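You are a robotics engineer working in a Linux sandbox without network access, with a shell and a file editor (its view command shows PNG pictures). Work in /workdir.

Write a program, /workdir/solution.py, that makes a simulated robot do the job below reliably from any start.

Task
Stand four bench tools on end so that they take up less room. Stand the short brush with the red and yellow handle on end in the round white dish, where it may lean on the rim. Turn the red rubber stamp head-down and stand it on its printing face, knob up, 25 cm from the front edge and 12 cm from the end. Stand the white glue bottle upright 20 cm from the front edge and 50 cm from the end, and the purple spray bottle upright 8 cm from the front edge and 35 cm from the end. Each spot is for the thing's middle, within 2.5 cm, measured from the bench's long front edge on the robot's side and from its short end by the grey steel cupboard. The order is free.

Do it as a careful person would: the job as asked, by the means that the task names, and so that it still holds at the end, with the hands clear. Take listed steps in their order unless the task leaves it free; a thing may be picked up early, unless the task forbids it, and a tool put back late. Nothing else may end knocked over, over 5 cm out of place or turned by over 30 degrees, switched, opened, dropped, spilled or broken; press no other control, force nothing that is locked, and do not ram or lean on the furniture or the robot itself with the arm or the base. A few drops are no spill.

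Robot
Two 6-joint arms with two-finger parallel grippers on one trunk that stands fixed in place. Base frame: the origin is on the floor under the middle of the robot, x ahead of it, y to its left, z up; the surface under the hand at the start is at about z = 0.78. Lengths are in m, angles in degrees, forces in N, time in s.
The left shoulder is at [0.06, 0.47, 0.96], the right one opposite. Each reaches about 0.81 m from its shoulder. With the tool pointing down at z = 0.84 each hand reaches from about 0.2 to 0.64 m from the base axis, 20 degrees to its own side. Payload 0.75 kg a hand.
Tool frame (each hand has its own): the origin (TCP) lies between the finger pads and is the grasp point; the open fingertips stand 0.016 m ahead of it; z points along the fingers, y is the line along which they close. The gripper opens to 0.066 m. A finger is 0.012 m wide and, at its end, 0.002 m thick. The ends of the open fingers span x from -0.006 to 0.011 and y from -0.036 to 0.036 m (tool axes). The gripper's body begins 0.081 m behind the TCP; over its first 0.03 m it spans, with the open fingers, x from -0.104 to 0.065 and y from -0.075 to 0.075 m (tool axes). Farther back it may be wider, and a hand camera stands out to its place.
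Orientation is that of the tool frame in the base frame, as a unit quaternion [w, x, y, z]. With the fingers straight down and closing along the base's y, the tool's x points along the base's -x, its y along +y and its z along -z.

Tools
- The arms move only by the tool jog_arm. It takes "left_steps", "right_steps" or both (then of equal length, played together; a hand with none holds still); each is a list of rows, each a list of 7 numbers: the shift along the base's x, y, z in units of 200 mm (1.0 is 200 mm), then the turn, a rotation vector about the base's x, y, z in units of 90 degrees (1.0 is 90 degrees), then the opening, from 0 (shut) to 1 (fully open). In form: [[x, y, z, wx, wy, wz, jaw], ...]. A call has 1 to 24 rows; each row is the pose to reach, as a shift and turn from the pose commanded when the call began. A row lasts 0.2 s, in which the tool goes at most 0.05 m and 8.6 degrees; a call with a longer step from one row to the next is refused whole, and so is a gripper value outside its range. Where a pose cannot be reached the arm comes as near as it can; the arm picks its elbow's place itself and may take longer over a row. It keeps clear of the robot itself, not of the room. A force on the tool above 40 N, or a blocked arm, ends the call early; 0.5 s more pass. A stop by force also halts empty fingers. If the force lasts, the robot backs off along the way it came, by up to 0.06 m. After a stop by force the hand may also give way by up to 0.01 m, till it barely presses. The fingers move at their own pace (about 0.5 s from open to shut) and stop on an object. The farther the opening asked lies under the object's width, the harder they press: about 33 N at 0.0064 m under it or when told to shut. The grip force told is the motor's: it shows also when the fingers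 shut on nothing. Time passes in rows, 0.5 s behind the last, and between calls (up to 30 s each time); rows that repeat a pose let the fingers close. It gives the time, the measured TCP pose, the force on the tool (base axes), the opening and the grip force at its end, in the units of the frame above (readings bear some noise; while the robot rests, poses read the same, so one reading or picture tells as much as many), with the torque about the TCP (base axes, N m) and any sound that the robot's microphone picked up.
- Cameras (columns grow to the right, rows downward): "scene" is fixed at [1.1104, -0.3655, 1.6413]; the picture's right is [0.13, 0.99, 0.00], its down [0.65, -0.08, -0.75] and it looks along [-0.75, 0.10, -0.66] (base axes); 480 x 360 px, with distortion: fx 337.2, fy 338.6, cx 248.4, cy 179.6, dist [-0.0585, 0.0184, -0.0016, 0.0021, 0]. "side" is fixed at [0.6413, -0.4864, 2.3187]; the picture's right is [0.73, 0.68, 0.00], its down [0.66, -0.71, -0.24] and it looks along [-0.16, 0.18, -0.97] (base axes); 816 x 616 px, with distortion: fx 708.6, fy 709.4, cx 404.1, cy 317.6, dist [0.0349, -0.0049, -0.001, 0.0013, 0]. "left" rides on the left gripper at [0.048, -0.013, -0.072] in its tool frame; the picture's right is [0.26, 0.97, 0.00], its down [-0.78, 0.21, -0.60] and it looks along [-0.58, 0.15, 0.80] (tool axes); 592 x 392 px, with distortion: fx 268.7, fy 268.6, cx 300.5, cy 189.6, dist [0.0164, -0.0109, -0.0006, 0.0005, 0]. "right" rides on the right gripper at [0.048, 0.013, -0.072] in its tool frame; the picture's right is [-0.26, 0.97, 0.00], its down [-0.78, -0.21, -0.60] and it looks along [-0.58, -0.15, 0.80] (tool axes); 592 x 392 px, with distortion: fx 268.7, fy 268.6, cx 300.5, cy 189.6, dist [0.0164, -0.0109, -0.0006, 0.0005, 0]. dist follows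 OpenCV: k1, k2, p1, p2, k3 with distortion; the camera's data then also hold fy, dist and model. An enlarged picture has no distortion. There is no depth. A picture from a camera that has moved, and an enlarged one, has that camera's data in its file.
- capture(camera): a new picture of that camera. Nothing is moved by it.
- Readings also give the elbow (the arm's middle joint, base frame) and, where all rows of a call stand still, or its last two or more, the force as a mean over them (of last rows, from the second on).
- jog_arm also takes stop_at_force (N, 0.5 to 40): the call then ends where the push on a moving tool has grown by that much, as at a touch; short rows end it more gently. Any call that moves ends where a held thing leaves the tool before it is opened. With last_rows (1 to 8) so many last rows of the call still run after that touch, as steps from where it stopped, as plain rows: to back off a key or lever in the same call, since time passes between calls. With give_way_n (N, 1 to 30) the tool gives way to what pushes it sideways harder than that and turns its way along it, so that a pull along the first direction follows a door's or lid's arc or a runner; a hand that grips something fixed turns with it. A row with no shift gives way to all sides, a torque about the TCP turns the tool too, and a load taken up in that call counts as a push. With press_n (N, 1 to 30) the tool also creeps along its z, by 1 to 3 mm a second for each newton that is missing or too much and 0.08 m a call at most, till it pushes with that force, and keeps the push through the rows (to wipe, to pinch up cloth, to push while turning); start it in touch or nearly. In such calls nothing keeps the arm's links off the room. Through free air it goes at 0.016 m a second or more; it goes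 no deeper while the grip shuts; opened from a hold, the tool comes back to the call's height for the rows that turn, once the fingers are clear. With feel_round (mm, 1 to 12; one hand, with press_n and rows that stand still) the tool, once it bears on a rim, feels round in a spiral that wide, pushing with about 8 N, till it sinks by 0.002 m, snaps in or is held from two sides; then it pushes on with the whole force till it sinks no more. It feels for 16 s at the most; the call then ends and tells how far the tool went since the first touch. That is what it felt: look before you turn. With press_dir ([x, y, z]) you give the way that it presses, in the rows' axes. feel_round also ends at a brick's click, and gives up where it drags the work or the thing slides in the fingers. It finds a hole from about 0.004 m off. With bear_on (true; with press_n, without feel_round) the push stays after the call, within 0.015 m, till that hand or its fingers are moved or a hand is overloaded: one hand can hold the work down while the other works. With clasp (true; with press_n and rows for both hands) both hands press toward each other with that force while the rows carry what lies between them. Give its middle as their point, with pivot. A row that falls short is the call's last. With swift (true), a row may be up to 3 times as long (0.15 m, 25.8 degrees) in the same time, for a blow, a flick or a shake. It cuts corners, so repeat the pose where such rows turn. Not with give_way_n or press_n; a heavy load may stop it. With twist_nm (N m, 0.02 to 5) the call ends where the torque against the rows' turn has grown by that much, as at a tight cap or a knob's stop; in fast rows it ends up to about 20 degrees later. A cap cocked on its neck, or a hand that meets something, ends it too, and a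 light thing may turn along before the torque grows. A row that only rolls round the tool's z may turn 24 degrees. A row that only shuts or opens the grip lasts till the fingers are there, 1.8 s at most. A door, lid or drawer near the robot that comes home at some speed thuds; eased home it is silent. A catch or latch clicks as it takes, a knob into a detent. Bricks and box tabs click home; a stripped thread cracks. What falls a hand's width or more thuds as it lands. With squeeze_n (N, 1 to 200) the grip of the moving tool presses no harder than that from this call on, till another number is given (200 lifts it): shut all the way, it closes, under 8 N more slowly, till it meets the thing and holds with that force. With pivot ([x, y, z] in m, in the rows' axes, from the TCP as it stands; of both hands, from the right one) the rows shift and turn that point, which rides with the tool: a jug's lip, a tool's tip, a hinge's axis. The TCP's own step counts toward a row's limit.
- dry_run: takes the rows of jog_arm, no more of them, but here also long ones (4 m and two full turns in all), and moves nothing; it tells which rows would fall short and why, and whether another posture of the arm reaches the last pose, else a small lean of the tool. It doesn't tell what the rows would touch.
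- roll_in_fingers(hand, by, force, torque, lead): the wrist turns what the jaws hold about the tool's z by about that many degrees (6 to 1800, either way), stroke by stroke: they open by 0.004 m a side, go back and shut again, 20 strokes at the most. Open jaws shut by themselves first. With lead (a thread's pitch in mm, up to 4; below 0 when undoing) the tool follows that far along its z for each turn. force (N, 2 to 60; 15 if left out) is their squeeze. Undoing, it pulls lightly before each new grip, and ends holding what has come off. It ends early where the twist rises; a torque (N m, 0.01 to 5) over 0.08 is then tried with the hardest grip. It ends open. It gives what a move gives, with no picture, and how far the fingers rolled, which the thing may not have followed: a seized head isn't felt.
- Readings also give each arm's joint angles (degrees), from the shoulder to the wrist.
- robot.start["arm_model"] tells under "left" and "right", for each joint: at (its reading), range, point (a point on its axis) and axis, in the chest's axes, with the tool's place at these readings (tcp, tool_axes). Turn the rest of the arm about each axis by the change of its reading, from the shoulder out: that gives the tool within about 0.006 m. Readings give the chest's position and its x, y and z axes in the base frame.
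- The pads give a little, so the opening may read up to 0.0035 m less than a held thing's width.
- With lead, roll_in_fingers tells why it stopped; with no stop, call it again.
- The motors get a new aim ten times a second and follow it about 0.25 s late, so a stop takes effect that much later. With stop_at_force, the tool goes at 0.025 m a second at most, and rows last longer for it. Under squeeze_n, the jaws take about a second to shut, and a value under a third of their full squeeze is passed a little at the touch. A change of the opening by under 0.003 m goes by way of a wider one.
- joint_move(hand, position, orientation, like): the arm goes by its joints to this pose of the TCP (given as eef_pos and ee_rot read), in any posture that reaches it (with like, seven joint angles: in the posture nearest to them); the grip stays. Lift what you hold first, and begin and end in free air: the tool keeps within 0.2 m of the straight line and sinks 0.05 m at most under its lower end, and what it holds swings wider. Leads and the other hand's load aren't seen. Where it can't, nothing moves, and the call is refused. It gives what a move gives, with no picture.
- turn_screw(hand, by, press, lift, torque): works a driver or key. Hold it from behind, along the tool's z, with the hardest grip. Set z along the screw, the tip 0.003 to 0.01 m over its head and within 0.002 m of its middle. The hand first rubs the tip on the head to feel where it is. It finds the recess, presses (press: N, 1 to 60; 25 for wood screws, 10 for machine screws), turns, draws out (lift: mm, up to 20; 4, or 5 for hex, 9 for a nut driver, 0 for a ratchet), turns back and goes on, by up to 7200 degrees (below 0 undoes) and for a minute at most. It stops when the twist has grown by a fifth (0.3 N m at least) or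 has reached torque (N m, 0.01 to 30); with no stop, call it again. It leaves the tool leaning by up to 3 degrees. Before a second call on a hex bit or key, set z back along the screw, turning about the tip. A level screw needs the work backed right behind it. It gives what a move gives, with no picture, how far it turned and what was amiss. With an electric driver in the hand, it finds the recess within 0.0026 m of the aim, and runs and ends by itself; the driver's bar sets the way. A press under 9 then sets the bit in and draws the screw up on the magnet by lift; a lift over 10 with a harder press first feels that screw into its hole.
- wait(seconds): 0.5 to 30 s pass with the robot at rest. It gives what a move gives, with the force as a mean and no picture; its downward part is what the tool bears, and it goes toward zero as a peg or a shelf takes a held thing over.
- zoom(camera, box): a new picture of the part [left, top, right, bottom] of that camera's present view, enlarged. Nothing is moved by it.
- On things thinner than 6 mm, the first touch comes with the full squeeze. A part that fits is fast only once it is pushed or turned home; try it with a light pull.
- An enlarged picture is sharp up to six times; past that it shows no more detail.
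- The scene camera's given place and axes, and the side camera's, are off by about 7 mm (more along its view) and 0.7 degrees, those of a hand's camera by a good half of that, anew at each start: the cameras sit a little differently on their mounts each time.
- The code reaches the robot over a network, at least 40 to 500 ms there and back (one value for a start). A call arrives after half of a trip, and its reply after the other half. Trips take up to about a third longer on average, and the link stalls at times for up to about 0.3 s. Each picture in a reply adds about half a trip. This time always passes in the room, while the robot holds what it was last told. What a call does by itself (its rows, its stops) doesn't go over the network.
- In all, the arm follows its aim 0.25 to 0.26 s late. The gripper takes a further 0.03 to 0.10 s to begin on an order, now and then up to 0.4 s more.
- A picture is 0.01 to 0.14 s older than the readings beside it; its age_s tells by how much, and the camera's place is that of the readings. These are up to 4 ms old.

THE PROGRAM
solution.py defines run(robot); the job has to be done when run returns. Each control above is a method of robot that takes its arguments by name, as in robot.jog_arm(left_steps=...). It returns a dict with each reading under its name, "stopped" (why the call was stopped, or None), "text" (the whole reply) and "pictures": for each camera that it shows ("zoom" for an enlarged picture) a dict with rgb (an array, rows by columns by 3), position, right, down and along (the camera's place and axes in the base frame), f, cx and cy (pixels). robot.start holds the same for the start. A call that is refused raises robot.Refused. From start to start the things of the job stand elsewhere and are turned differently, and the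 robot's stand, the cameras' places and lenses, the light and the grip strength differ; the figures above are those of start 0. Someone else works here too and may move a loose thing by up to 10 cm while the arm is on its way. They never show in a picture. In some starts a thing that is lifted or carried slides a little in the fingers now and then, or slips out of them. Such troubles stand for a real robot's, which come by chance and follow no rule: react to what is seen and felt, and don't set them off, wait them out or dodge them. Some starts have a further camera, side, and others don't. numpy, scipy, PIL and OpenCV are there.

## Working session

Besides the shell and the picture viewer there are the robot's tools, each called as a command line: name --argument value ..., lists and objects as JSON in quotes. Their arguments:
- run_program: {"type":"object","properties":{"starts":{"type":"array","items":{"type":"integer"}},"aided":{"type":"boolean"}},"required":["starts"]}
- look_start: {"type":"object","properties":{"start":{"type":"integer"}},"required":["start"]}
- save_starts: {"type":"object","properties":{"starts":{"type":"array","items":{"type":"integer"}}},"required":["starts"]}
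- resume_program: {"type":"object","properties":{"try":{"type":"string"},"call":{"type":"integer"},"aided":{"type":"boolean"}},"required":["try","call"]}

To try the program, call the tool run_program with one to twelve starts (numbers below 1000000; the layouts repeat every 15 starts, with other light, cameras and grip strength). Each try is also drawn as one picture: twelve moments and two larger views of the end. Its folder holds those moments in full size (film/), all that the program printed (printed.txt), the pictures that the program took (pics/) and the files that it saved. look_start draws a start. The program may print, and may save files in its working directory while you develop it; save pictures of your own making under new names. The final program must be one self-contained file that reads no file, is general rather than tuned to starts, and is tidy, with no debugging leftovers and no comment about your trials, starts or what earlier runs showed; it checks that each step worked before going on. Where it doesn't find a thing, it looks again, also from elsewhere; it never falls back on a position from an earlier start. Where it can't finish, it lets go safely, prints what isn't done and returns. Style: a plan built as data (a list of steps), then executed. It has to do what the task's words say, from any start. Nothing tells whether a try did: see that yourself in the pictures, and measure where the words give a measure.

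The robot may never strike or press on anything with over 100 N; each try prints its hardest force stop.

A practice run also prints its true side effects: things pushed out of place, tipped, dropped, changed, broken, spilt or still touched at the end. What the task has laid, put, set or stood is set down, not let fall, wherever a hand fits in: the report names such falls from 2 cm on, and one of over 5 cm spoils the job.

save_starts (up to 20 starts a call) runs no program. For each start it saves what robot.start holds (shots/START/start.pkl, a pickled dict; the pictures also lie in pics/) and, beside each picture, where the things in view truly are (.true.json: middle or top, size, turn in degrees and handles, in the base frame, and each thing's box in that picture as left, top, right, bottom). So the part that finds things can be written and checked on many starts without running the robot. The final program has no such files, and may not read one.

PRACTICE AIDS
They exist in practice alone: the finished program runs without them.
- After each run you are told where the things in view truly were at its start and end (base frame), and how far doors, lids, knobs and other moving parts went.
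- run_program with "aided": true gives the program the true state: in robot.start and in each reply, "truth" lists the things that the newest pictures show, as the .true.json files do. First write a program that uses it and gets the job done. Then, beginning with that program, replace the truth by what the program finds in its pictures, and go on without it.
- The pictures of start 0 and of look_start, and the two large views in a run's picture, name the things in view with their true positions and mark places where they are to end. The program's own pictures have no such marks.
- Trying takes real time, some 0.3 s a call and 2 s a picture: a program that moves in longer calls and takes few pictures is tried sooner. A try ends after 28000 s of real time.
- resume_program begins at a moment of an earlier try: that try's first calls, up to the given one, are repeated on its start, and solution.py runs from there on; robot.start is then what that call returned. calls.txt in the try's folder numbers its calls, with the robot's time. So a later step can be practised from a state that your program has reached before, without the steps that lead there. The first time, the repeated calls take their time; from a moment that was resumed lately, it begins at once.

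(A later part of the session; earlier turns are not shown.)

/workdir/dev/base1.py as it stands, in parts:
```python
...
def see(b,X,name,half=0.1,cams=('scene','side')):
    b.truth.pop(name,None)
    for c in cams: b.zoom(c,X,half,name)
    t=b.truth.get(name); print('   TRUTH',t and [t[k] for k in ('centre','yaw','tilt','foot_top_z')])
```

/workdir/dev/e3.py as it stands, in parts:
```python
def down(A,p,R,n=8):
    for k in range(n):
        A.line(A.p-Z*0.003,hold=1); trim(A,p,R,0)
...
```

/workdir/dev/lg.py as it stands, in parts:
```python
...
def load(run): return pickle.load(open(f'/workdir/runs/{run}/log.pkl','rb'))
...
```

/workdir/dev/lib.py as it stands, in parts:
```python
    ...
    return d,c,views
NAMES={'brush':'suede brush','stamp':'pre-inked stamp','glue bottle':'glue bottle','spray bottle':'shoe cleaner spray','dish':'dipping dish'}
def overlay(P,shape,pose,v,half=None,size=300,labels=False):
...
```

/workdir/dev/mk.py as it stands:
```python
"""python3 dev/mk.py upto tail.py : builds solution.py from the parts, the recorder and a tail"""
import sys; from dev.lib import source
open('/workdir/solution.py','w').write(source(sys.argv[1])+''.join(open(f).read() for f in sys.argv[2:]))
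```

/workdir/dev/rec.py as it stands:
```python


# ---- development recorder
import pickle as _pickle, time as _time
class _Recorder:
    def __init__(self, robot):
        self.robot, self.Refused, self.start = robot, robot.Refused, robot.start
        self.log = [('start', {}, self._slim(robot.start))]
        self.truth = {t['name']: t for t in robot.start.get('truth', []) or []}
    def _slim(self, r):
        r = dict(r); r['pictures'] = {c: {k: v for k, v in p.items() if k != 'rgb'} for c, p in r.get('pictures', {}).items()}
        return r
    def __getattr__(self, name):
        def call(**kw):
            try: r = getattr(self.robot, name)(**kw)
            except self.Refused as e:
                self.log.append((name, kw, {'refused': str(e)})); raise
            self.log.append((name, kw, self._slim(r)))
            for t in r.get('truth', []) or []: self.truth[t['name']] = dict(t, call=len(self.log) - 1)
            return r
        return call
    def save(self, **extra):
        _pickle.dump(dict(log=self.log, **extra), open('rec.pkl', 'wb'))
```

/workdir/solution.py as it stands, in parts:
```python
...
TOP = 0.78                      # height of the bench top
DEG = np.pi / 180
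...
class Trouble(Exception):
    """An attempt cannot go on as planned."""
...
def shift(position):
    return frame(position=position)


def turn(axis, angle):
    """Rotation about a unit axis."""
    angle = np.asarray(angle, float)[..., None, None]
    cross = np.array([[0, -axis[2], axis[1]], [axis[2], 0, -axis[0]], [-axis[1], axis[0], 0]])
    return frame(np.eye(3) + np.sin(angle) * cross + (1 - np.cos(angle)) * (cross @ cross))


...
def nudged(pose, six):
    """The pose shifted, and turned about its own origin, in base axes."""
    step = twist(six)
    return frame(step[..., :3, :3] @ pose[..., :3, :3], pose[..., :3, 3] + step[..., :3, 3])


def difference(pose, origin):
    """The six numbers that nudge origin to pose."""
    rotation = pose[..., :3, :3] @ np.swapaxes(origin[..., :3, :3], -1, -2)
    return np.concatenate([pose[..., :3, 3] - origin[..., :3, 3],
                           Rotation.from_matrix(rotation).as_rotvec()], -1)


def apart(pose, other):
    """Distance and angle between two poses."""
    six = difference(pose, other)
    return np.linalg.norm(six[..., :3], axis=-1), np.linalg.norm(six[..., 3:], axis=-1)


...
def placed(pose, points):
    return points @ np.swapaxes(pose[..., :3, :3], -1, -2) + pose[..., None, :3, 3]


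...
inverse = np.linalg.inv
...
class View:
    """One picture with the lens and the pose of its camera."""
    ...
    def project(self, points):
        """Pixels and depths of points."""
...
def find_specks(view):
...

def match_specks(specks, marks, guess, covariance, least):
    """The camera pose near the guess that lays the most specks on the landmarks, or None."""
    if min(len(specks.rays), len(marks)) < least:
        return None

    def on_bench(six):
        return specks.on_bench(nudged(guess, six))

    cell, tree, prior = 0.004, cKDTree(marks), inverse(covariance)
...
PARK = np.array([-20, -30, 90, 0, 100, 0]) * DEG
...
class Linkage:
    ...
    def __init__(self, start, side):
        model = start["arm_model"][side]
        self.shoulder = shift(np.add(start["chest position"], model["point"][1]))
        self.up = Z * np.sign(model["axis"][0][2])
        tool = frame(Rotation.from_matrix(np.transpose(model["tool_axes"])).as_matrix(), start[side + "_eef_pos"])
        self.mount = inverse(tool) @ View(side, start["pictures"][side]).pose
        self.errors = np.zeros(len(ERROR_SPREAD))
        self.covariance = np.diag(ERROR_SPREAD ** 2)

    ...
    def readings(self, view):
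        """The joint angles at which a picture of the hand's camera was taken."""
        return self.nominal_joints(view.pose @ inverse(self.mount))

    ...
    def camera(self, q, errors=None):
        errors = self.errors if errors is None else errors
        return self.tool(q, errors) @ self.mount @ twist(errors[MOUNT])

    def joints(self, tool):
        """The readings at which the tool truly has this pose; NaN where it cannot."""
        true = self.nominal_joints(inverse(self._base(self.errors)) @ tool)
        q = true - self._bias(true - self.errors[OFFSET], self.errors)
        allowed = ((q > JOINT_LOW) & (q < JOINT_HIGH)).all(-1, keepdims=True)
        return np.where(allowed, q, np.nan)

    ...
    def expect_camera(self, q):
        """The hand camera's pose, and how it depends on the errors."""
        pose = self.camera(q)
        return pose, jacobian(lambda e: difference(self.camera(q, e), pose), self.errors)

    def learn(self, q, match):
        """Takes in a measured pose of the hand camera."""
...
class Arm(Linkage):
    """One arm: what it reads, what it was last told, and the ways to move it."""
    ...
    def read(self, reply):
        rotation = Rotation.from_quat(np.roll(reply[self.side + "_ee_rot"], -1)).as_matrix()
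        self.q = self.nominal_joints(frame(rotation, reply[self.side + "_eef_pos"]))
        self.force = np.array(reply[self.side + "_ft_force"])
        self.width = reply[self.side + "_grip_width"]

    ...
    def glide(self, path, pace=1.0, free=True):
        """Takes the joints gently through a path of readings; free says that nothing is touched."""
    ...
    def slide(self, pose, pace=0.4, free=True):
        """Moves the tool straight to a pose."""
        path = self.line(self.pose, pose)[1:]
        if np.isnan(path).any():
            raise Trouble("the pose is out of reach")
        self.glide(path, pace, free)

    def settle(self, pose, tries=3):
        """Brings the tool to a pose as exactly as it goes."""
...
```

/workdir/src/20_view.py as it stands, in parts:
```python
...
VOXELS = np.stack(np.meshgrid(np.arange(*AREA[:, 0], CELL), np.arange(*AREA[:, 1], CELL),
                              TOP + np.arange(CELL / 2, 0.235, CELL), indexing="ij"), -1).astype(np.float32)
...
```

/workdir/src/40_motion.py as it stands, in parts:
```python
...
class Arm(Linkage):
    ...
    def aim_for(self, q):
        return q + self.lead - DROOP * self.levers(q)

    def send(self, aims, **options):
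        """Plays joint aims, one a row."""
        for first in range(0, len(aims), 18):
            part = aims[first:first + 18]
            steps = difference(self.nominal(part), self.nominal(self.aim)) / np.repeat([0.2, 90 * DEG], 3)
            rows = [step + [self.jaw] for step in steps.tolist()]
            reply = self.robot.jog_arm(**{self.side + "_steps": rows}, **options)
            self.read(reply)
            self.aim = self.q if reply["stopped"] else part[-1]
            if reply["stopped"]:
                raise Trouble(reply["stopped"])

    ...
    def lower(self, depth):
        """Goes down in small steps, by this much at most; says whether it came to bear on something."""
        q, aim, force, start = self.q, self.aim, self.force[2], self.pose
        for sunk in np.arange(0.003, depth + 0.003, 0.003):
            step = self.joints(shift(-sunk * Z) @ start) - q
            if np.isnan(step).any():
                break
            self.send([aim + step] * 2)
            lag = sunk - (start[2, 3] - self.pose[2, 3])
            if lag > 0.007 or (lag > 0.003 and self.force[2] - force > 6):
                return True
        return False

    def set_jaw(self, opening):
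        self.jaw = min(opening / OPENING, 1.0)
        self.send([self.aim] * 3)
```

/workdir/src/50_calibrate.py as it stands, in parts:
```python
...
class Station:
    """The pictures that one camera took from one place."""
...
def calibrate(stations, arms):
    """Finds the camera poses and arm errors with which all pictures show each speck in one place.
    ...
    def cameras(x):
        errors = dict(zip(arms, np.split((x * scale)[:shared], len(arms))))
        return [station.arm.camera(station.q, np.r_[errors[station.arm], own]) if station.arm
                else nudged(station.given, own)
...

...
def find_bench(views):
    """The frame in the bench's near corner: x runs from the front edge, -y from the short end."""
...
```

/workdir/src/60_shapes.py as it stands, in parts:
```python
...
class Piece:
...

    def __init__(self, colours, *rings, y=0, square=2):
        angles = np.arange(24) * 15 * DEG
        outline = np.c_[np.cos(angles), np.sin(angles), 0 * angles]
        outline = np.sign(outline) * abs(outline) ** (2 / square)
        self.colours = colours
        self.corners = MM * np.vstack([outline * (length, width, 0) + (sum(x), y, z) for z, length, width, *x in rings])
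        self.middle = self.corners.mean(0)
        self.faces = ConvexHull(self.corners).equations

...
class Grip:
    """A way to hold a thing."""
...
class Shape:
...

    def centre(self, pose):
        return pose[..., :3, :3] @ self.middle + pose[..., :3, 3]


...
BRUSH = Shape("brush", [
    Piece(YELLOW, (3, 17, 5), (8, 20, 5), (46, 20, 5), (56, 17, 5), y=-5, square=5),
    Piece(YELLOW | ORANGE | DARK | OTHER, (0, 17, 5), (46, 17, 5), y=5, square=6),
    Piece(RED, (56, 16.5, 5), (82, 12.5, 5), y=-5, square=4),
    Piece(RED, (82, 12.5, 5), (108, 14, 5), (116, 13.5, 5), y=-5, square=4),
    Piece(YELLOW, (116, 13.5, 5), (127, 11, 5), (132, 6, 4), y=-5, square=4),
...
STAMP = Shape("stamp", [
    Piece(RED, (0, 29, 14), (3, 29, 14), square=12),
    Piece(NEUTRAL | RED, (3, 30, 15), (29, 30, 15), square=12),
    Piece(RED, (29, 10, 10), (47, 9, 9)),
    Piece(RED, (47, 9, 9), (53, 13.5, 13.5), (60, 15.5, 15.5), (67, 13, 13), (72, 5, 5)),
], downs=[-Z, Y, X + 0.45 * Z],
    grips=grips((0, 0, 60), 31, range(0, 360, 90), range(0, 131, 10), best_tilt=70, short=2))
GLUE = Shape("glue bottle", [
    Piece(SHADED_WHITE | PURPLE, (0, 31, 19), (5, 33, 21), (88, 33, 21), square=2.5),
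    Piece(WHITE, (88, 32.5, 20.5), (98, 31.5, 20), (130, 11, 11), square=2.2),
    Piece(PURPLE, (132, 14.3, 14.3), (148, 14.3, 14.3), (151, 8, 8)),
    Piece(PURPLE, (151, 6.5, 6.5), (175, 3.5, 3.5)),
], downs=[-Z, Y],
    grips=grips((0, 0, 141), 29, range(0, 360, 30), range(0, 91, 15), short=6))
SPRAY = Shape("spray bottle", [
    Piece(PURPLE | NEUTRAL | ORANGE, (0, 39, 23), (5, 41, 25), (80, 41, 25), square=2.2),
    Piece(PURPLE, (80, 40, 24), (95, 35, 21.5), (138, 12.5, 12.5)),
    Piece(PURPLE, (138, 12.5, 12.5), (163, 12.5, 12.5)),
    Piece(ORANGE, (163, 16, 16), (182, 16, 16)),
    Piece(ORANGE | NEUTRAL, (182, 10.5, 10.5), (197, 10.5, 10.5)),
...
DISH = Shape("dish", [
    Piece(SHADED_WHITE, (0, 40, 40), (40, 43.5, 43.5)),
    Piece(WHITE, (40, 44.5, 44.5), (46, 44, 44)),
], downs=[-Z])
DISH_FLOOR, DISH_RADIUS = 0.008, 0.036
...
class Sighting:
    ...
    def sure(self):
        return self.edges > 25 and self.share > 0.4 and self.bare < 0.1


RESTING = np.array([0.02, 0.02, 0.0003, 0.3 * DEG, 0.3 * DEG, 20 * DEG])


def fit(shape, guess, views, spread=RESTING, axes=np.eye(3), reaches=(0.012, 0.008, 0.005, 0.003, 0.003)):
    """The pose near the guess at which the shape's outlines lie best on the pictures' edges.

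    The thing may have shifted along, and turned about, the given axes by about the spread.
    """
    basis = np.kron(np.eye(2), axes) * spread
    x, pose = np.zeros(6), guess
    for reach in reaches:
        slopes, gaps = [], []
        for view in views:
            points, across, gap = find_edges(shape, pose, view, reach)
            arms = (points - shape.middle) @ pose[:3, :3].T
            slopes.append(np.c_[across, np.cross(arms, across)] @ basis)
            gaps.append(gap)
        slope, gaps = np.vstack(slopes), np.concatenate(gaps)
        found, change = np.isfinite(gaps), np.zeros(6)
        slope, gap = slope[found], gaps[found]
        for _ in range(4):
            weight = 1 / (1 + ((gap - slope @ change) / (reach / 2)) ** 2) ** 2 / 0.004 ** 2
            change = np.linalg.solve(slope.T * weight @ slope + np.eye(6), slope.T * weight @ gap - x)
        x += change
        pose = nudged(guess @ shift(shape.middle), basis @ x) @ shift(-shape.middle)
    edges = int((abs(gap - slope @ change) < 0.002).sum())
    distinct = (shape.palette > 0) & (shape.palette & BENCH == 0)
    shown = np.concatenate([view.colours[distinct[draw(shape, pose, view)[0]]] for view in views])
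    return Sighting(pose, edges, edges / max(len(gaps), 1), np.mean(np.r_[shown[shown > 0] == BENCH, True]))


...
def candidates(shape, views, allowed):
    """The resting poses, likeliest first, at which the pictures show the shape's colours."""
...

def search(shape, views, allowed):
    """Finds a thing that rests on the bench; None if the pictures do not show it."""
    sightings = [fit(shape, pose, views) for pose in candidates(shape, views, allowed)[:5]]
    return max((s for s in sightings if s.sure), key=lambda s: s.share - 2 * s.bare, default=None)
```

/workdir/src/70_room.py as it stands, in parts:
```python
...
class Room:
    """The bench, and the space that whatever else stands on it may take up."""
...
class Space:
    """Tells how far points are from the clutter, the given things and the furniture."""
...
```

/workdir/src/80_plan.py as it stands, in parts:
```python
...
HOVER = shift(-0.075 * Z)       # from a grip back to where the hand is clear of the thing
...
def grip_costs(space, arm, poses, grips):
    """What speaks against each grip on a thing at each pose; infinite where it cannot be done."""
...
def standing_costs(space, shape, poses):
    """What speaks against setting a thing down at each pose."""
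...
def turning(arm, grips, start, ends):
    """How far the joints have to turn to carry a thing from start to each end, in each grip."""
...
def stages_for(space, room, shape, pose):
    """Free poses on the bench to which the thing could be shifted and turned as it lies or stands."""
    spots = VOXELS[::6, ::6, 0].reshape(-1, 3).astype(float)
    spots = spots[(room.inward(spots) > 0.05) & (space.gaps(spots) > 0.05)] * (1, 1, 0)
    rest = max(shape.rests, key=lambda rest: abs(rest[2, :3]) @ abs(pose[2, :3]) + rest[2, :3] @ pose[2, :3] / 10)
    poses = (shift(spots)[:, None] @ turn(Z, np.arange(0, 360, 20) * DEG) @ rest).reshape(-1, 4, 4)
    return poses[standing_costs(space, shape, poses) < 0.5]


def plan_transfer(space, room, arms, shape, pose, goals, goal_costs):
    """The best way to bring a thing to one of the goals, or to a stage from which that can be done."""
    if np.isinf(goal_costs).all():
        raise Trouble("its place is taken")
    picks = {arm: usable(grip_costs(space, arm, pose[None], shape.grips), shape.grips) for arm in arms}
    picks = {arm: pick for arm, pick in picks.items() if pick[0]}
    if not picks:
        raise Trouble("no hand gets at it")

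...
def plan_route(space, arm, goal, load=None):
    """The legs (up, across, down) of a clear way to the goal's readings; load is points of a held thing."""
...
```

```bash
cd /workdir; python3 - <<'E'
s=open('src/60_shapes.py').read()
s=s.replace('''def fit(shape, guess, views, spread=RESTING, axes=np.eye(3), reaches=(0.012, 0.008, 0.005, 0.003, 0.003)):
    """The pose near the guess at which the shape's outlines lie best on the pictures' edges.

    The thing may have shifted along, and turned about, the given axes by about the spread.
    """
    basis = np.kron(np.eye(2), axes) * spread
    x, pose = np.zeros(6), guess
    for reach in reaches:
''','''def fit(shape, guess, views, spread=RESTING, hinge=None):
    """The pose near the guess at which the shape's outlines lie best on the pictures' edges.

    The thing may have shifted along, and turned about, the axes of the hinge frame by about the spread.
    """
    hinge = shift(shape.centre(guess)) if hinge is None else hinge
    pivot = (inverse(guess) @ hinge)[:3, 3]
    basis = np.kron(np.eye(2), hinge[:3, :3]) * spread
    x, pose = np.zeros(6), guess
    for reach in (0.012, 0.008, 0.005, 0.003, 0.003):
''')
s=s.replace("arms = (points - shape.middle) @","arms = (points - pivot) @")
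s=s.replace("nudged(guess @ shift(shape.middle), basis @ x) @ shift(-shape.middle)","nudged(guess @ shift(pivot), basis @ x) @ shift(-pivot)")
s=s.replace('''        return self.edges > 25 and self.share > 0.4 and self.bare < 0.1
''','''        return self.edges > 25 and self.merit > 0.35

    @property
    def merit(self):
        return self.share - 2 * self.bare
''')
s=s.replace('''RESTING = np.array([0.02, 0.02, 0.0003, 0.3 * DEG, 0.3 * DEG, 20 * DEG])
''','''# How a thing may be off from a guess: on the bench, propped up in some way, and in the tool's axes.
RESTING = np.array([0.02, 0.02, 0.0003, 0.3 * DEG, 0.3 * DEG, 20 * DEG])
PROPPED = np.array([0.01, 0.01, 0.003, 10 * DEG, 10 * DEG, 15 * DEG])
HELD = np.array([0.006, 0.002, 0.006, 5 * DEG, 12 * DEG, 5 * DEG])
''')
s=s[:s.index("def search(")]+'''def likeliest(sightings):
    return max((sighting for sighting in sightings if sighting.sure), key=lambda sighting: sighting.merit, default=None)


def search(shape, views, allowed):
    """Finds a thing that rests on the bench; None if the pictures do not show it."""
    return likeliest(fit(shape, pose, views) for pose in candidates(shape, views, allowed)[:5])
'''
open('src/60_shapes.py','w').write(s)
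E
cat > src/85_eyes.py <<'E'


# ------------------------------------------------------------------------------------ looking

# Readings at which a hand's camera looks over the bench, from well above all that stands on it.
LOOKOUTS = np.array([[80, 35, 40, -50, 105, -155], [80, -20, 115, -55, 90, -55], [15, 20, 75, 65, 105, 30],
                     [20, 30, 50, 50, 105, 100], [75, 30, 45, -25, 80, 155]]) * DEG
TILES = [np.array([(x, y, z) for x in (0.18, 0.62) for y in band for z in (TOP, TOP + 0.1)])
         for band in ((-0.45, -0.1), (-0.17, 0.17), (0.1, 0.45))]


class Eyes:
    """Takes pictures whose cameras' poses are known exactly."""

    def __init__(self, robot, arms):
        self.robot, self.arms, self.marks = robot, arms, None
        pictures = robot.start["pictures"]
        self.fixed = [View(camera, pictures[camera]) for camera in ("scene", "side") if camera in pictures]

    def enlarge(self, whole, boxes):
        """Pictures of these sets of points from one fixed camera."""
        views = []
        for points in boxes:
            pixels = np.clip(whole.project(points)[0], 0, whole.size).astype(int)
            if np.ptp(pixels, axis=0).min() > 20:
                reply = self.robot.zoom(camera=whole.camera, box=pixels.min(0).tolist() + pixels.max(0).tolist())
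                views.append(View(whole.camera, reply["pictures"]["zoom"]))
                views[-1].pose = whole.pose
        return views

    def zoom(self, points, margin):
        """Pictures of what is within a margin of these points, from the fixed cameras."""
        around = (points[:, None] + margin * np.array([X, -X, Y, -Y])).reshape(-1, 3)
        return [view for whole in self.fixed for view in self.enlarge(whole, [around])]

    def capture(self, arm):
        view = View(arm.side, self.robot.capture(camera=arm.side)["pictures"][arm.side])
        arm.q = arm.readings(view)
        return view

    def glance(self, arm):
        """A picture from a hand; the specks in it also tell where the hand truly is."""
        view = self.capture(arm)
        view.pose, slope = arm.expect_camera(arm.q)
        match = match_specks(find_specks(view), self.marks, view.pose, 4 * slope @ arm.covariance @ slope.T, least=7)
        if match:
            arm.learn(arm.q, match)
        view.pose = arm.camera(arm.q)
        return view

    def tour(self):
        """Takes each arm from its parking pose through the lookouts, and yields it at each."""
        for arm in self.arms:
            for q in LOOKOUTS:
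                arm.glide([(arm.q + q) / 2 - np.array([0, 8, 8, 0, 0, 0]) * DEG, q])
                yield arm
            arm.glide([PARK])

    def survey(self):
        """Pictures of the whole workplace from all sides. The first survey also calibrates."""
        tiles = [self.enlarge(whole, TILES) for whole in self.fixed]
        if self.marks is not None:
            return sum(tiles, []) + [self.glance(arm) for arm in self.tour()]
        stations = [Station(views) for views in tiles if views]
        stations += [Station([self.capture(arm)], arm, arm.q) for arm in self.tour()]
        stations, marks = calibrate(stations, self.arms)
        if any(sum(station.arm is arm for station in stations) < 2 for arm in self.arms):
            raise Trouble("the cameras cannot be matched to each other")
        poses = {station.views[0].camera: station.pose for station in stations}
        self.marks, self.fixed = marks, [whole for whole in self.fixed if whole.camera in poses]
        for whole in self.fixed:
            whole.pose = poses[whole.camera]
        return [view for station in stations for view in station.views]
E
cat > src/90_job.py <<'E'


# -------------------------------------------------------------------------------------- steps

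YAWS = turn(Z, np.arange(0, 360, 15) * DEG)


@dataclass
class StandAt:
    """Stand a thing upright with its middle this far from the bench's front edge and from its end."""
    thing: Shape
    from_front: float
    from_end: float

    @property
    def involves(self):
        return [self.thing]

    def spot(self, job):
        return job.room.bench @ shift((self.from_front, -self.from_end, 0))

    def goals(self, job, space):
        poses = self.spot(job) @ YAWS @ shift(-self.thing.middle * (1, 1, 0))
        return poses, standing_costs(space, self.thing, poses)

    def done(self, job):
        pose = job.things[self.thing]
        miss = np.linalg.norm((self.thing.centre(pose) - self.spot(job)[:3, 3])[:2])
        return miss < 0.016 and pose[2, 2] > np.cos(8 * DEG)


@dataclass
class StandIn:
    """Stand a thing on end in a dish, its back near the wall, so that the rim catches it if it tips."""
    thing: Shape
    dish: Shape

    @property
    def involves(self):
        return [self.thing, self.dish]

    def goals(self, job, space):
        poses = shift(job.things[self.dish][:3, 3] + DISH_FLOOR * Z) @ YAWS @ shift(-DISH_RADIUS / 3 * Y)
        return poses, np.zeros(len(poses))

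    def done(self, job):
        pose = job.things[self.thing]
        foot = pose[:3, 3] - job.things[self.dish][:3, 3]
        return np.linalg.norm(foot[:2]) < DISH_RADIUS and foot[2] < 0.025 and pose[2, 2] > np.cos(25 * DEG)


# ------------------------------------------------------------------------------------ the job

class Lost(Trouble):
    """A thing is not where it was."""


class Job:
    """Keeps track of the things, and carries them to their places."""

    def __init__(self, robot, shapes):
        self.arms = [Arm(robot, side) for side in ("left", "right")]
        self.eyes = Eyes(robot, self.arms)
        self.shapes, self.things, self.room = shapes, {}, None

    def space(self, without=None):
        return Space(self.room, {shape: pose for shape, pose in self.things.items() if shape is not without})

    # Finding things

    def survey(self):
        """Finds all things and maps what else is on the bench."""
        self.park(self.arms)
        views = self.eyes.survey()
        bench = self.room.bench if self.room else find_bench(views)
        for shape in self.shapes:
            sighting = self.find(shape, views, np.inf)
            self.things.pop(shape, None)
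            if sighting:
                self.things[shape] = sighting.pose
        self.room = Room(bench, views, self.things)

    def follow(self, shape, views):
        """Seeks a thing about where it was."""
        pose = self.things[shape]
        propped = placed(pose, shape.corners)[:, 2].min() > TOP + 0.003
        rest = pose if propped else shape.settled(pose)
        return fit(shape, rest, views, PROPPED if propped else RESTING)

    def find(self, shape, views, radius):
        """Seeks a thing within a radius of where it was."""
        if shape not in self.things:
            return search(shape, views, np.ones(VOXELS.shape[:2], bool))
        near = np.linalg.norm((VOXELS[:, :, 0] - shape.centre(self.things[shape]))[..., :2], axis=-1) < radius
        return likeliest(filter(None, [self.follow(shape, views), search(shape, views, near)]))

    def outline(self, shapes):
        return np.vstack([placed(self.things[shape], shape.corners) for shape in shapes])

    def look(self, shapes, arm=None):
        """Looks where these things are now; tells how far the farthest was from where it was thought to be."""
        close = [self.eyes.glance(arm)] if arm else []
        views, moved = close + self.eyes.zoom(self.outline(shapes), 0.04), 0
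        for shape in shapes:
            sighting = self.follow(shape, views)
            if not sighting.sure or sighting.merit < 0.55:
                sighting = self.find(shape, close + self.eyes.zoom(self.outline([shape]), 0.13), 0.16)
            if not sighting:
                raise Lost(f"the {shape.name} is not to be seen")
            before, self.things[shape] = self.outline([shape]), sighting.pose
            moved = max(moved, cKDTree(before).query(self.outline([shape]))[0].max())
        return moved

    def look_in_hand(self, arm, shape, hold):
        """Tells the tool's pose in the frame of the thing it holds, which was about hold."""
        views = [self.eyes.glance(arm)]
        views += self.eyes.zoom(placed(arm.pose @ inverse(hold), shape.corners), 0.04)
        for swings in ((0,), (0, -20, 20, -45, 45, -70, 70)):
            sighting = likeliest(fit(shape, arm.pose @ turn(Y, swing * DEG) @ inverse(hold), views, HELD, arm.pose)
                                 for swing in swings)
            if sighting and sighting.merit > 0.55:
                break
        if not sighting:
            raise Trouble(f"the {shape.name} is not to be seen in the hand")
        self.things[shape] = sighting.pose
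        return inverse(sighting.pose) @ arm.pose

    # Moving

    def travel(self, arm, goal, space, load=None):
        if np.isnan(goal).any():
            raise Trouble("the pose is out of reach")
        for leg in plan_route(space, arm, goal, load):
            arm.glide(leg, pace=1.0 if load is None else 0.5)

    def park(self, arms):
        for arm in arms:
            if abs(arm.q - PARK).max() < 5 * DEG:
                continue
            if self.room:
                self.travel(arm, PARK, self.space())
            else:
                arm.glide([arm.q - np.array([0, 20, 0, 0, 0, 0]) * DEG, PARK])

    def approach(self, step):
        """Brings a hand round the thing, and tells the transfer that it is to make."""
        shape = step.thing
        for _ in range(3):
            space = self.space(without=shape)
            transfer = plan_transfer(space, self.room, self.arms, shape, self.things[shape], *step.goals(self, space))
            arm, grip = transfer.arm, transfer.grip
            self.park([other for other in self.arms if other is not arm])
            arm.set_jaw(grip.opening)
            self.travel(arm, arm.joints(self.things[shape] @ grip.tool @ HOVER), self.space())
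            if self.look([shape], arm) > 0.012:
                continue
            arm.slide(self.things[shape] @ grip.tool @ shift(-0.03 * Z))
            if self.look([shape], arm) < 0.008:
                return transfer
            arm.slide(arm.pose @ HOVER)
        raise Trouble(f"the {shape.name} does not stay put")

    def grasp(self, arm, shape, grip):
        """Shuts the hand on the thing; on a flat one with the fingertips on the bench."""
        tool = self.things[shape] @ grip.tool
        if (tool @ shift(0.015 * Z))[2, 3] < TOP + 0.005:
            arm.slide(shift(0.006 * Z) @ tool)
            arm.lower(0.018)
        else:
            arm.slide(tool)
            arm.settle(tool, tries=1)
        hold = inverse(self.things[shape]) @ arm.pose
        arm.set_jaw(0)
        if abs(arm.width - grip.width) > 0.007:
            self.let_go(arm, grip)
            raise Trouble(f"the fingers missed the {shape.name}")
        return hold

    def carry(self, step, transfer, hold):
        """Takes the held thing to just over a target; tells the tool's pose for setting it down."""
        arm, shape = transfer.arm, step.thing
        others = [other for other in step.involves if other is not shape and transfer.final]
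        target = None
        for _ in range(4):
            space = self.space(without=shape)
            targets, costs = step.goals(self, space) if transfer.final else (transfer.targets, 0)
            grips = [Grip(hold, transfer.grip.width, 0)]
            costs = costs + (grip_costs(space, arm, targets, grips) + turning(arm, grips, self.things[shape], targets))[:, 0]
            if np.isinf(costs.min()):
                raise Trouble(f"the {shape.name} cannot be set down as it is held")
            target = targets[costs.argmin()]
            above = shift((0.015 + max([0] + [other.height for other in others])) * Z) @ target
            self.travel(arm, arm.joints(above @ hold), space, placed(inverse(hold), shape.corners[::5]))
            hold = self.look_in_hand(arm, shape, hold)
            distance, angle = apart(self.things[shape], above)
            if (not others or self.look(others, arm) < 0.004) and distance < 0.015 and angle < 10 * DEG:
                return target, hold
        raise Trouble(f"the {shape.name} does not stay put in the hand")

    def set_down(self, arm, shape, target, hold):
        """Lowers the held thing until it stands on what is under it."""
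        arm.settle(shift((self.things[shape] - target)[2, 3] * Z) @ target @ hold, tries=2)
        arm.slide(shift(0.007 * Z) @ target @ hold, pace=0.25)
        if not arm.lower(0.027):
            raise Trouble(f"the {shape.name} does not touch down")
        self.things[shape] = arm.pose @ inverse(hold)

    def let_go(self, arm, grip):
        """Opens the hand and draws it clear."""
        arm.set_jaw(max(grip.opening, arm.width + 0.015))
        arm.lead[:] = 0
        arm.slide(arm.pose @ HOVER, pace=0.3)

    def perform(self, step):
        """Takes a thing to its place, or to a stage on its way there."""
        shape = step.thing
        transfer = self.approach(step)
        arm = transfer.arm
        hold = self.grasp(arm, shape, transfer.grip)
        arm.settle(shift(0.02 * Z) @ arm.pose, tries=2)
        hold = self.look_in_hand(arm, shape, hold)
        target, hold = self.carry(step, transfer, hold)
        self.set_down(arm, shape, target, hold)
        self.let_go(arm, transfer.grip)
        self.look([shape], arm)


PLAN = [
    StandIn(BRUSH, DISH),
    StandAt(GLUE, from_front=0.20, from_end=0.50),
    StandAt(SPRAY, from_front=0.08, from_end=0.35),
    StandAt(STAMP, from_front=0.25, from_end=0.12),
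]


def run(robot):
    job = Job(robot, [shape for step in PLAN for shape in step.involves])
    job.survey()
    for step in PLAN * 2:
        for _ in range(3):
            if step.done(job):
                break
            try:
                job.perform(step)
            except Trouble as trouble:
                print(f"{step.thing.name}: {trouble}")
                if any(arm.jaw == 0 for arm in job.arms):
                    return
                break
    job.park(job.arms)
E
python3 - <<'E'
s=open('/workdir/src/60_shapes.py').read()
s=s.replace('''    def centre(self, pose):''','''    def settled(self, pose):
        """The pose at rest on the bench that is nearest to this one."""
        rest = max(self.rests, key=lambda rest: rest[2, :3] @ pose[2, :3])
        rotation = pose[:3, :3] @ rest[:3, :3].T
        yaw = np.arctan2(rotation[1, 0] - rotation[0, 1], rotation[0, 0] + rotation[1, 1])
        return shift(self.centre(pose) * (1, 1, 0)) @ turn(Z, yaw) @ rest

    def centre(self, pose):''')
s=s.replace("downs=[-Z, Y, X + 0.45 * Z]","downs=[-Z, Y, -Y, X + 0.45 * Z]").replace("downs=[-Z, Y],","downs=[-Z, Y, -Y],")
open('/workdir/src/60_shapes.py','w').write(s)
s=open('/workdir/src/80_plan.py').read()
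s=s.replace("    rest = max(shape.rests, key=lambda rest: abs(rest[2, :3]) @ abs(pose[2, :3]) + rest[2, :3] @ pose[2, :3] / 10)\n","    rest = shift(-shape.centre(pose) * (1, 1, 0)) @ shape.settled(pose)\n")
open('/workdir/src/80_plan.py','w').write(s)
E
cat > dev/trace.py <<'E'

# ---- development trace
import re as _re, traceback as _tb
np.set_printoptions(precision=3, suppress=True, linewidth=200)
_NAMES = {'brush': 'suede brush', 'stamp': 'pre-inked stamp', 'glue bottle': 'glue bottle', 'spray bottle': 'shoe cleaner spray', 'dish': 'dipping dish'}
_LOG = open('trace.txt', 'w'); _R = [None]; _EV = []
def _say(*a): print('#%d' % (len(_R[0].log) - 1), *a, file=_LOG, flush=True)
def _i(v, k=1e3): return str(np.rint(np.nan_to_num(np.asarray(v) * k)).astype(int).tolist()).replace(' ', '')
def _pose(shape, T):
    s = 'c%s tilt %.0f' % (_i(shape.centre(T)), np.degrees(np.arccos(np.clip(T[2, 2], -1, 1))))
    t = _R[0].truth.get(_NAMES[shape.name])
    if t and t.get('call', 0) >= len(_R[0].log) - 6: s += ' | err %s true tilt %s foot %.0f' % (_i(shape.centre(T) - t['centre']), t['tilt'], (t['foot_top_z'][0] - TOP) * 1e3)
    return s
def _wrap(owner, name, after):
    inner = owner[name] if isinstance(owner, dict) else getattr(owner, name)
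    def outer(*a, **k):
        try: r = inner(*a, **k)
        except Trouble as e: _say('!!', name, repr(e)); raise
        after(r, *a, **k); return r
    owner.__setitem__(name, outer) if isinstance(owner, dict) else setattr(owner, name, outer)
def _sg(s): return 'none' if s is None else 'e%d s%.2f b%.2f' % (s.edges, s.share, s.bare)
_LAST = []
def _fit(r, shape, guess, views, *a):
    _LAST.append(r); _EV.append((len(_R[0].log) - 1, shape.name, guess, r.pose, [(v.call, v.pose) for v in views], a))
_wrap(globals(), 'fit', _fit)
def _view(r, v, *a): v.call = len(_R[0].log) - 1
_wrap(View, '__init__', _view)
_wrap(Job, 'follow', lambda r, j, sh, v: _say('  follow', sh.name, _sg(r), _pose(sh, r.pose)))
_wrap(Job, 'find', lambda r, j, sh, v, *a: _say('  find', sh.name, _sg(r), _pose(sh, r.pose) if r else ''))
_wrap(Job, 'look', lambda r, j, shs, *a, **k: _say('  look moved %.0f' % (r * 1e3)))
def _inhand(r, j, arm, sh, hold):
    d = inverse(hold) @ r; s = [x for x in _LAST if x.pose is j.things[sh]][0]
    _say('  in hand', _sg(s), 'change', _i(d[:3, 3]), _i(Rotation.from_matrix(d[:3, :3]).as_rotvec(), 1 / DEG), _pose(sh, j.things[sh]), 'w%.1f' % (arm.width * 1e3))
_wrap(Job, 'look_in_hand', _inhand)
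_wrap(globals(), 'plan_transfer', lambda r, sp, ro, ar, sh, *a: _say('PLAN', sh.name, r.arm.side, 'final' if r.final else 'stage', 'cost %.1f' % r.cost, 'at', _i(r.grip.tool[:3, 3]), 'tilt %.0f' % np.degrees(np.arccos(-r.grip.tool[2, 2]))))
_M = [None]
_wrap(globals(), 'match_specks', lambda r, sp, m, g, *a, **k: _M.__setitem__(0, 'no match of %d' % len(sp.signs) if r is None else 'match %d/%d %s %s' % (len(r.specks), len(sp.signs), _i(difference(r.pose, g)[:3]), _i(difference(r.pose, g)[3:], 10 / DEG))))
_wrap(Eyes, 'glance', lambda r, e, arm: _say('  glance', _M[0]))
_wrap(Job, 'travel', lambda r, j, arm, goal, *a: _say('  travel', arm.side, _i(goal, 1 / DEG), 'off', _i(difference(arm.pose, arm.tool(goal))[:3])))
_wrap(Job, 'grasp', lambda r, j, arm, sh, g: _say('  grasp w%.1f' % (arm.width * 1e3), 'off', _i((inverse(g.tool) @ r)[:3, 3])))
_wrap(Job, 'set_down', lambda r, j, arm, sh, t, h: _say('  set down off', _i(difference(j.things[sh], t)[:3]), _i(difference(j.things[sh], t)[3:], 1 / DEG)))
def _lower(r, arm, d):
    rows = []
    for n, kw, rep in _R[0].log[::-1]:
        if n != 'jog_arm': break
        rows.append('%.1f/%.0f' % (rep[arm.side + '_eef_pos'][2] * 1e3 % 100, rep[arm.side + '_ft_force'][2]))
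        if len(kw[arm.side + '_steps']) != 2: break
    _say('  lower', r, ' '.join(rows[::-1]))
_wrap(Arm, 'lower', _lower)
def _send(r, arm, *a, **k):
    odd = [l for l in _R[0].log[-1][2]['text'].split('\n') if l and not _re.match(r'(t:|left|right|chest|truth)', l)]
    if odd: _say('  TEXT', odd)
_wrap(Arm, 'send', _send)
_run = run
def run(robot):
    _R[0] = _Recorder(robot)
    try: _run(_R[0])
    except Exception: _say(_tb.format_exc()); raise
    finally: _R[0].save(fits=_EV)
E
python3 dev/mk.py 99 dev/rec.py dev/trace.py; python3 -m py_compile solution.py && wc solution.py; rm -f trace.txt
```

```text
 1524  9193 73901 solution.py
```

run_program --starts '[0]' --aided true

```text
start 0: the program crashed; ended at 98 s after 44 calls; force stops 0; side effects: none; picture: runs/011_start0/film.png
truly, at the start (base frame, m): suede brush middle [0.285, -0.028, 0.79], turned 98.0 degrees; dip dish top [0.413, -0.041, 0.788], turned -18.0 degrees; shoe cleaner spray middle [0.298, 0.197, 0.892], turned 0.0 degrees; bench end top [0.37, 0.11, 0.78], turned -90.0 degrees; pre-inked stamp middle [0.516, 0.121, 0.795], turned -91.0 degrees; glue bottle middle [0.321, -0.323, 0.867], turned -21.0 degrees; packing strip top [0.34, -0.47, 0.78], turned -90.0 degrees; shoe cleaner spray trigger middle [0.267, 0.197, 0.96], turned to -0.0 degrees (shut 0.0, open 20.0); solid toe form middle [0.326, 0.12, 0.796], turned -90.0 degrees; short end of the ankle strap middle [0.511, -0.179, 0.866]; short end of the ankle strap middle [0.512, -0.267, 0.866]; dipping dish middle [0.413, -0.041, 0.803], turned -18.0 degrees; ankle strap middle [0.548, -0.212, 0.843]; ankle strap middle [0.544, -0.303, 0.841]; silver left shoe ankle chain middle [0.569, -0.219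, 0.827], turned to 0.0 degrees (shut -70.0, open 70.0); parcel scale tare button middle [0.514, -0.07, 0.799], slid to -0.0 (shut 0.0, open 0.002)
truly, at the end (base frame, m): suede brush middle [0.285, -0.028, 0.79], turned 98.0 degrees; dip dish top [0.413, -0.041, 0.788], turned -18.0 degrees; shoe cleaner spray middle [0.298, 0.197, 0.892], turned 0.0 degrees; bench end top [0.37, 0.11, 0.78], turned -90.0 degrees; pre-inked stamp middle [0.516, 0.121, 0.795], turned -91.0 degrees; glue bottle middle [0.321, -0.323, 0.867], turned -21.0 degrees; packing strip top [0.34, -0.47, 0.78], turned -90.0 degrees; shoe cleaner spray trigger middle [0.267, 0.197, 0.96], turned to -0.0 degrees (shut 0.0, open 20.0)
truly, parts that move: shoe cleaner spray trigger turns from 0 (shut) to 20 (open) degrees: -0 at the start, -0 to -0 on the way, -0 at the end; silver left shoe ankle chain turns from -70 (shut) to 70 (open) degrees: 0 at the start, 0 to 0 on the way, 0 at the end; parcel scale tare button slides from 0 (shut) to 2 (open) mm: -0 at the start, -0 to -0 on the way, -0 at the end; silver right shoe ankle chain turns from -70 (shut) to 70 (open) degrees: 0 at the start, 0 to 0 on the way, 0 at the end; blower switch turns from -12 (shut) to 12 (open) degrees: -12 at the start, -12 to -12 on the way, -12 at the end; blower head turns from -30 (shut) to 25 (open) degrees: -0 at the start, -0 to -0 on the way, -0 at the end; heat dial turns from -45 (shut) to 45 (open) degrees: -45 at the start, -45 to -45 on the way, -45 at the end; blower fan turns from 0 (shut) to 360 (open) degrees: 0 at the start, 0 to 0 on the way, 0 at the end
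Traceback (most recent call last):
  File "solution.py", line 1522, in run
    try: _run(_R[0])
         ~~~~^^^^^^^
  File "solution.py", line 1436, in run
    job.perform(step)
    ~~~~~~~~~~~^^^^^^
  File "solution.py", line 1409, in perform
    transfer = self.approach(step)
  File "solution.py", line 1345, in approach
    arm.set_jaw(grip.opening)
    ~~~~~~~~~~~^^^^^^^^^^^^^^
  File "solution.py", line 499, in set_jaw
    self.send([self.aim] * 3)
    ~~~~~~~~~^^^^^^^^^^^^^^^^
  File "solution.py", line 1482, in outer
    try: r = inner(*a, **k)
             ~~~~~^^^^^^^^^
  File "solution.py", line 438, in send
    steps = difference(self.nominal(part), self.nominal(self.aim)) / np.repeat([0.2, 90 * DEG], 3)
                       ~~~~~~~~~~~~^^^^^^
  File "solution.py", line 331, in nominal
    return self.links(q)[-1]
           ~~~~~~~~~~^^^
  File "solution.py", line 326, in links
    pose = pose @ shift(reach) @ turn(axis, q[..., k])
                                            ~^^^^^^^^
TypeError: list indices must be integers or slices, not tuple
```

```bash
cd /workdir; sed -i 's/part = aims\[first:first + 18\]/part = np.array(aims[first:first + 18])/' src/40_motion.py; cat runs/011_start0/trace.txt | head -12; python3 dev/mk.py 99 dev/rec.py dev/trace.py
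```

```text
#44   find brush e1019 s0.79 b0.05 c[284,-29,790] tilt 90 | err [-1,-1,0] true tilt 0 foot 0
#44   find dish e604 s0.76 b0.01 c[412,-41,803] tilt 0 | err [-1,0,0] true tilt 0 foot 0
#44   find glue bottle e322 s0.85 b0.01 c[318,-325,868] tilt 0 | err [-3,-2,1] true tilt 0 foot 0
#44   find spray bottle e988 s0.58 b0.05 c[298,197,893] tilt 0 | err [0,0,1] true tilt 0 foot 0
#44   find stamp e903 s0.84 b0.04 c[517,120,795] tilt 90 | err [1,-1,0] true tilt 90 foot 0
#44 PLAN brush right final cost 0.8 at [0,5,99] tilt 75
#44 Traceback (most recent call last):
  File "solution.py", line 1522, in run
    try: _run(_R[0])
         ~~~~^^^^^^^
  File "solution.py", line 1436, in run
    job.perform(step)
```

run_program --starts '[0]' --aided true

```text
start 0: the program ran to its end; ended at 137 s after 59 calls; force stops 1, the hardest at 40 N; side effects: none; picture: runs/012_start0/film.png
truly, at the start (base frame, m): suede brush middle [0.285, -0.028, 0.79], turned 98.0 degrees; dip dish top [0.413, -0.041, 0.788], turned -18.0 degrees; shoe cleaner spray middle [0.298, 0.197, 0.892], turned 0.0 degrees; bench end top [0.37, 0.11, 0.78], turned -90.0 degrees; pre-inked stamp middle [0.516, 0.121, 0.795], turned -91.0 degrees; glue bottle middle [0.321, -0.323, 0.867], turned -21.0 degrees; packing strip top [0.34, -0.47, 0.78], turned -90.0 degrees; shoe cleaner spray trigger middle [0.267, 0.197, 0.96], turned to -0.0 degrees (shut 0.0, open 20.0); solid toe form middle [0.326, 0.12, 0.796], turned -90.0 degrees; short end of the ankle strap middle [0.511, -0.179, 0.866]; short end of the ankle strap middle [0.512, -0.267, 0.866]; dipping dish middle [0.413, -0.041, 0.803], turned -18.0 degrees; ankle strap middle [0.548, -0.212, 0.843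]; ankle strap middle [0.544, -0.303, 0.841]; silver left shoe ankle chain middle [0.569, -0.219, 0.827], turned to 0.0 degrees (shut -70.0, open 70.0); parcel scale tare button middle [0.514, -0.07, 0.799], slid to -0.0 (shut 0.0, open 0.002)
truly, at the end (base frame, m): suede brush middle [0.284, -0.028, 0.79], turned 96.0 degrees; dip dish top [0.413, -0.041, 0.788], turned -18.0 degrees; shoe cleaner spray middle [0.298, 0.197, 0.892], turned 0.0 degrees; bench end top [0.37, 0.11, 0.78], turned -90.0 degrees; pre-inked stamp middle [0.516, 0.121, 0.795], turned -91.0 degrees; glue bottle middle [0.321, -0.323, 0.867], turned -21.0 degrees; packing strip top [0.34, -0.47, 0.78], turned -90.0 degrees; dipping dish middle [0.413, -0.041, 0.803], turned -18.0 degrees; solid toe form middle [0.326, 0.12, 0.796], turned -90.0 degrees; parcel scale tare button middle [0.514, -0.07, 0.799], slid to -0.0 (shut 0.0, open 0.002); short end of the ankle strap middle [0.511, -0.179, 0.866]; shoe cleaner spray trigger middle [0.267, 0.197, 0.96], turned to -0.0 degrees (shut 0.0, open 20.0); ankle strap middle [0.548, -0.212, 0.843]; short end of the ankle strap middle [0.512, -0.267, 0.866]; parcel scale middle [0.6, -0.015, 0.789], turned -90.0 degrees; left party shoe middle [0.611, -0.185, 0.834], turned -86.0 degrees
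truly, parts that move: shoe cleaner spray trigger turns from 0 (shut) to 20 (open) degrees: -0 at the start, -0 to -0 on the way, -0 at the end; silver left shoe ankle chain turns from -70 (shut) to 70 (open) degrees: 0 at the start, 0 to 0 on the way, 0 at the end; parcel scale tare button slides from 0 (shut) to 2 (open) mm: -0 at the start, -0 to -0 on the way, -0 at the end; silver right shoe ankle chain turns from -70 (shut) to 70 (open) degrees: 0 at the start, 0 to 0 on the way, 0 at the end; blower switch turns from -12 (shut) to 12 (open) degrees: -12 at the start, -12 to -12 on the way, -12 at the end; blower head turns from -30 (shut) to 25 (open) degrees: -0 at the start, -0 to -0 on the way, -0 at the end; heat dial turns from -45 (shut) to 45 (open) degrees: -45 at the start, -45 to -45 on the way, -45 at the end; blower fan turns from 0 (shut) to 360 (open) degrees: 0 at the start, 0 to 0 on the way, 0 at the end
brush: stopped in row 1 (right hand): the force on the tool passed its limit at 40 N (the readings are from after the stop); the commanded pose is now the measured one
```

```bash
cd /workdir; cat runs/012_start0/trace.txt | tail -n +6 | cut -c1-220
```

```text
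#44 PLAN brush right final cost 0.8 at [0,5,99] tilt 75
#47   travel right [55,20,103,15,45,132] off [2,2,-4]
#48   glance match 30/62 [0,0,-2] [0,0,0]
#50   follow brush e178 s0.85 b0.04 c[284,-29,790] tilt 90 | err [-1,-1,0] true tilt 0 foot 0
#50   look moved 0
#52   glance match 20/38 [0,0,0] [0,0,0]
#54   follow brush e182 s0.84 b0.04 c[284,-29,790] tilt 90 | err [-1,-1,0] true tilt 0 foot 0
#54   look moved 0
#58   lower True 3.3/4 1.2/6 98.9/7 98.9/13
#59 !! send Trouble('stopped in row 1 (right hand): the force on the tool passed its limit at 40 N (the readings are from after the stop); the commanded pose is now the measured one')
#59 !! grasp Trouble('stopped in row 1 (right hand): the force on the tool passed its limit at 40 N (the readings are from after the stop); the commanded pose is now the measured one')
```

```bash
cd /workdir; python3 - <<'E'
import pickle
d=pickle.load(open('runs/012_start0/rec.pkl','rb'))
for i in range(54,60):
    n,kw,r=d['log'][i]
    if n=='jog_arm': print(i,len(kw['right_steps']),[round(x,4) for x in kw['right_steps'][-1]],r['t'],r['right_eef_pos'],r['right_ft_force'],r['right_ft_torque'],r['right_grip_width'],r['right_finger_force'])
E
cat dev/e2.py | head -40; ls runs/012_start0/film runs/012_start0/pics | tail -30
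```

```text
55 4 [0.0091, 0.0594, -0.1012, 0.004, -0.0052, -0.0028, 0.7424] 133.4 [0.289, -0.0578, 0.8033] [-5.7, -11.4, 3.7] [-0.3, 0.19, 0.12] 0.0489 0.1
56 2 [0.0004, 0.0, -0.0151, -0.0001, -0.0001, -0.0001, 0.7424] 134.4 [0.2892, -0.0573, 0.8012] [-6.4, -8.5, 5.8] [-0.3, 0.15, 0.09] 0.0489 0.1
57 2 [0.0004, 0.0, -0.0151, -0.0001, -0.0001, -0.0001, 0.7424] 135.4 [0.2895, -0.0569, 0.7989] [-5.5, -9.9, 6.8] [-0.31, 0.26, 0.18] 0.0494 0.8
58 2 [0.0004, 0.0, -0.0151, -0.0001, -0.0001, -0.0001, 0.7424] 136.5 [0.2898, -0.0565, 0.7989] [-4.1, -9.6, 13.1] [-0.46, 0.45, 0.36] 0.0494 2.0
59 3 [0.0, 0.0, 0.0, 0.0, 0.0, 0.0, 0.0] 137.4 [0.2883, -0.0556, 0.7992] [3.1, 6.1, 0.6] [-0.24, 0.09, 0.08] 0.0387 0.0
def run(robot):
    b=Bot(robot); L,A=b.left,b.right
    for a in (L,A):
        a.line(a.p+[0,0,1.12-a.p[2]])
    L.joints(np.array([-20,-30,90,0,100,0.]))
    t=b.truth['suede brush']; c=np.array(t['centre']); h=dirv(t['yaw']); S=('scene',)
    al=15
    R=tool(t['yaw'],al,0); p=c-0.030*h; p[2]=0.78+0.015*np.cos(np.radians(al))+0.009*np.sin(np.radians(al))
    A.joints(want(A,p+Z*0.2,R))
    A.line(*fk('right',want(A,p+Z*0.02,R)))
    trim(A,p+Z*0.02,R,2)
    slide(A,p+Z*0.008,R); trim(A,p+Z*0.008,R,1)
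    for k in range(8):
        A.line(A.p-Z*0.002,hold=1); trim(A,p,R,0)
    A.grip(0,5); trim(A,p,R,0,'shut'); b.cap('right','held'); see(b,c,'suede brush',0.07,S)
    gp,gR=true(A)
    B=rz(t['yaw']); rel_p=gR.T@(np.array(b.truth['suede brush']['centre'])-gp); rel_R=gR.T@B
    A.line(A.p+Z*0.04,step=0.005); trim(A,p,R,0); see(b,c+Z*0.02,'suede brush',0.07,S)
    A.line(A.p+Z*0.16,step=0.02); trim(A,p,R,0); see(b,c+Z*0.2,'suede brush',0.07,S)
    dish=np.array(b.truth['dip dish']['top'])
    hd=80
    Bw=np.array([-Z,np.cross(-dirv(hd),-Z),-dirv(hd)]).T
    R2=Bw@rel_R.T; p2=dish+Z*0.066-R2@rel_p
    q=want(A,p2+Z*0.09,R2); print(q)
    A.joints(q); trim(A,p2+Z*0.09,R2,2); b.cap('right','over'); see(b,dish+Z*0.15,'suede brush',0.1)
    slide(A,p2+Z*0.01,R2); trim(A,p2+Z*0.01,R2,2); b.cap('right','in'); see(b,dish+Z*0.07,'suede brush',0.1)
    for k in range(7):
        A.line(A.p-Z*0.003,hold=1); trim(A,p2,R2,0)
    see(b,dish+Z*0.07,'suede brush',0.1,S)
    A.grip(0.7,5); b.cap('right','open'); see(b,dish+Z*0.07,'suede brush',0.1,S)
    A.line(A.p-A.R[:,2]*0.06+Z*0.03,step=0.01); robot.wait(seconds=10); see(b,dish+Z*0.07,'suede brush',0.1)
    b.save()
022_left.json
022_left.png
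027_left.json
027_left.png
030_left.json
030_left.png
032_left.json
032_left.png
041_right.json
041_right.png
045_right.json
045_right.png
050_right.json
050_right.png
052_right.json
052_right.png
055_right.json
055_right.png
063_right.json
063_right.png
064_zoom.json
064_zoom.png
066_zoom.json
066_zoom.png
068_right.json
068_right.png
069_zoom.json
069_zoom.png
070_zoom.json
070_zoom.png
```

```bash
cd /workdir; python3 - <<'E'
s=open('src/40_motion.py').read()
s=s.replace('''self.force[2] - force > 6):
                return True''','''self.force[2] - force > 6):
                self.send([self.aim_for(self.q)] * 2)
                return True''')
s=s.replace('"""Goes down in small steps, by this much at most; says whether it came to bear on something."""','"""Goes down by this much at most, till it bears on something, and eases off; says whether it did."""')
open('src/40_motion.py','w').write(s)
s=open('src/90_job.py').read()
s=s.replace("        arm.lead[:] = 0\n","")
open('src/90_job.py','w').write(s)
s=open('dev/trace.py').read()
s=s.replace("' '.join(rows[::-1]))","' '.join(rows[::-1]), 'tip %.1f' % (((arm.pose @ shift(0.015 * Z))[2, 3] - TOP) * 1e3))")
open('dev/trace.py','w').write(s)
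E
python3 dev/mk.py 99 dev/rec.py dev/trace.py
```

```text
(no output)
```

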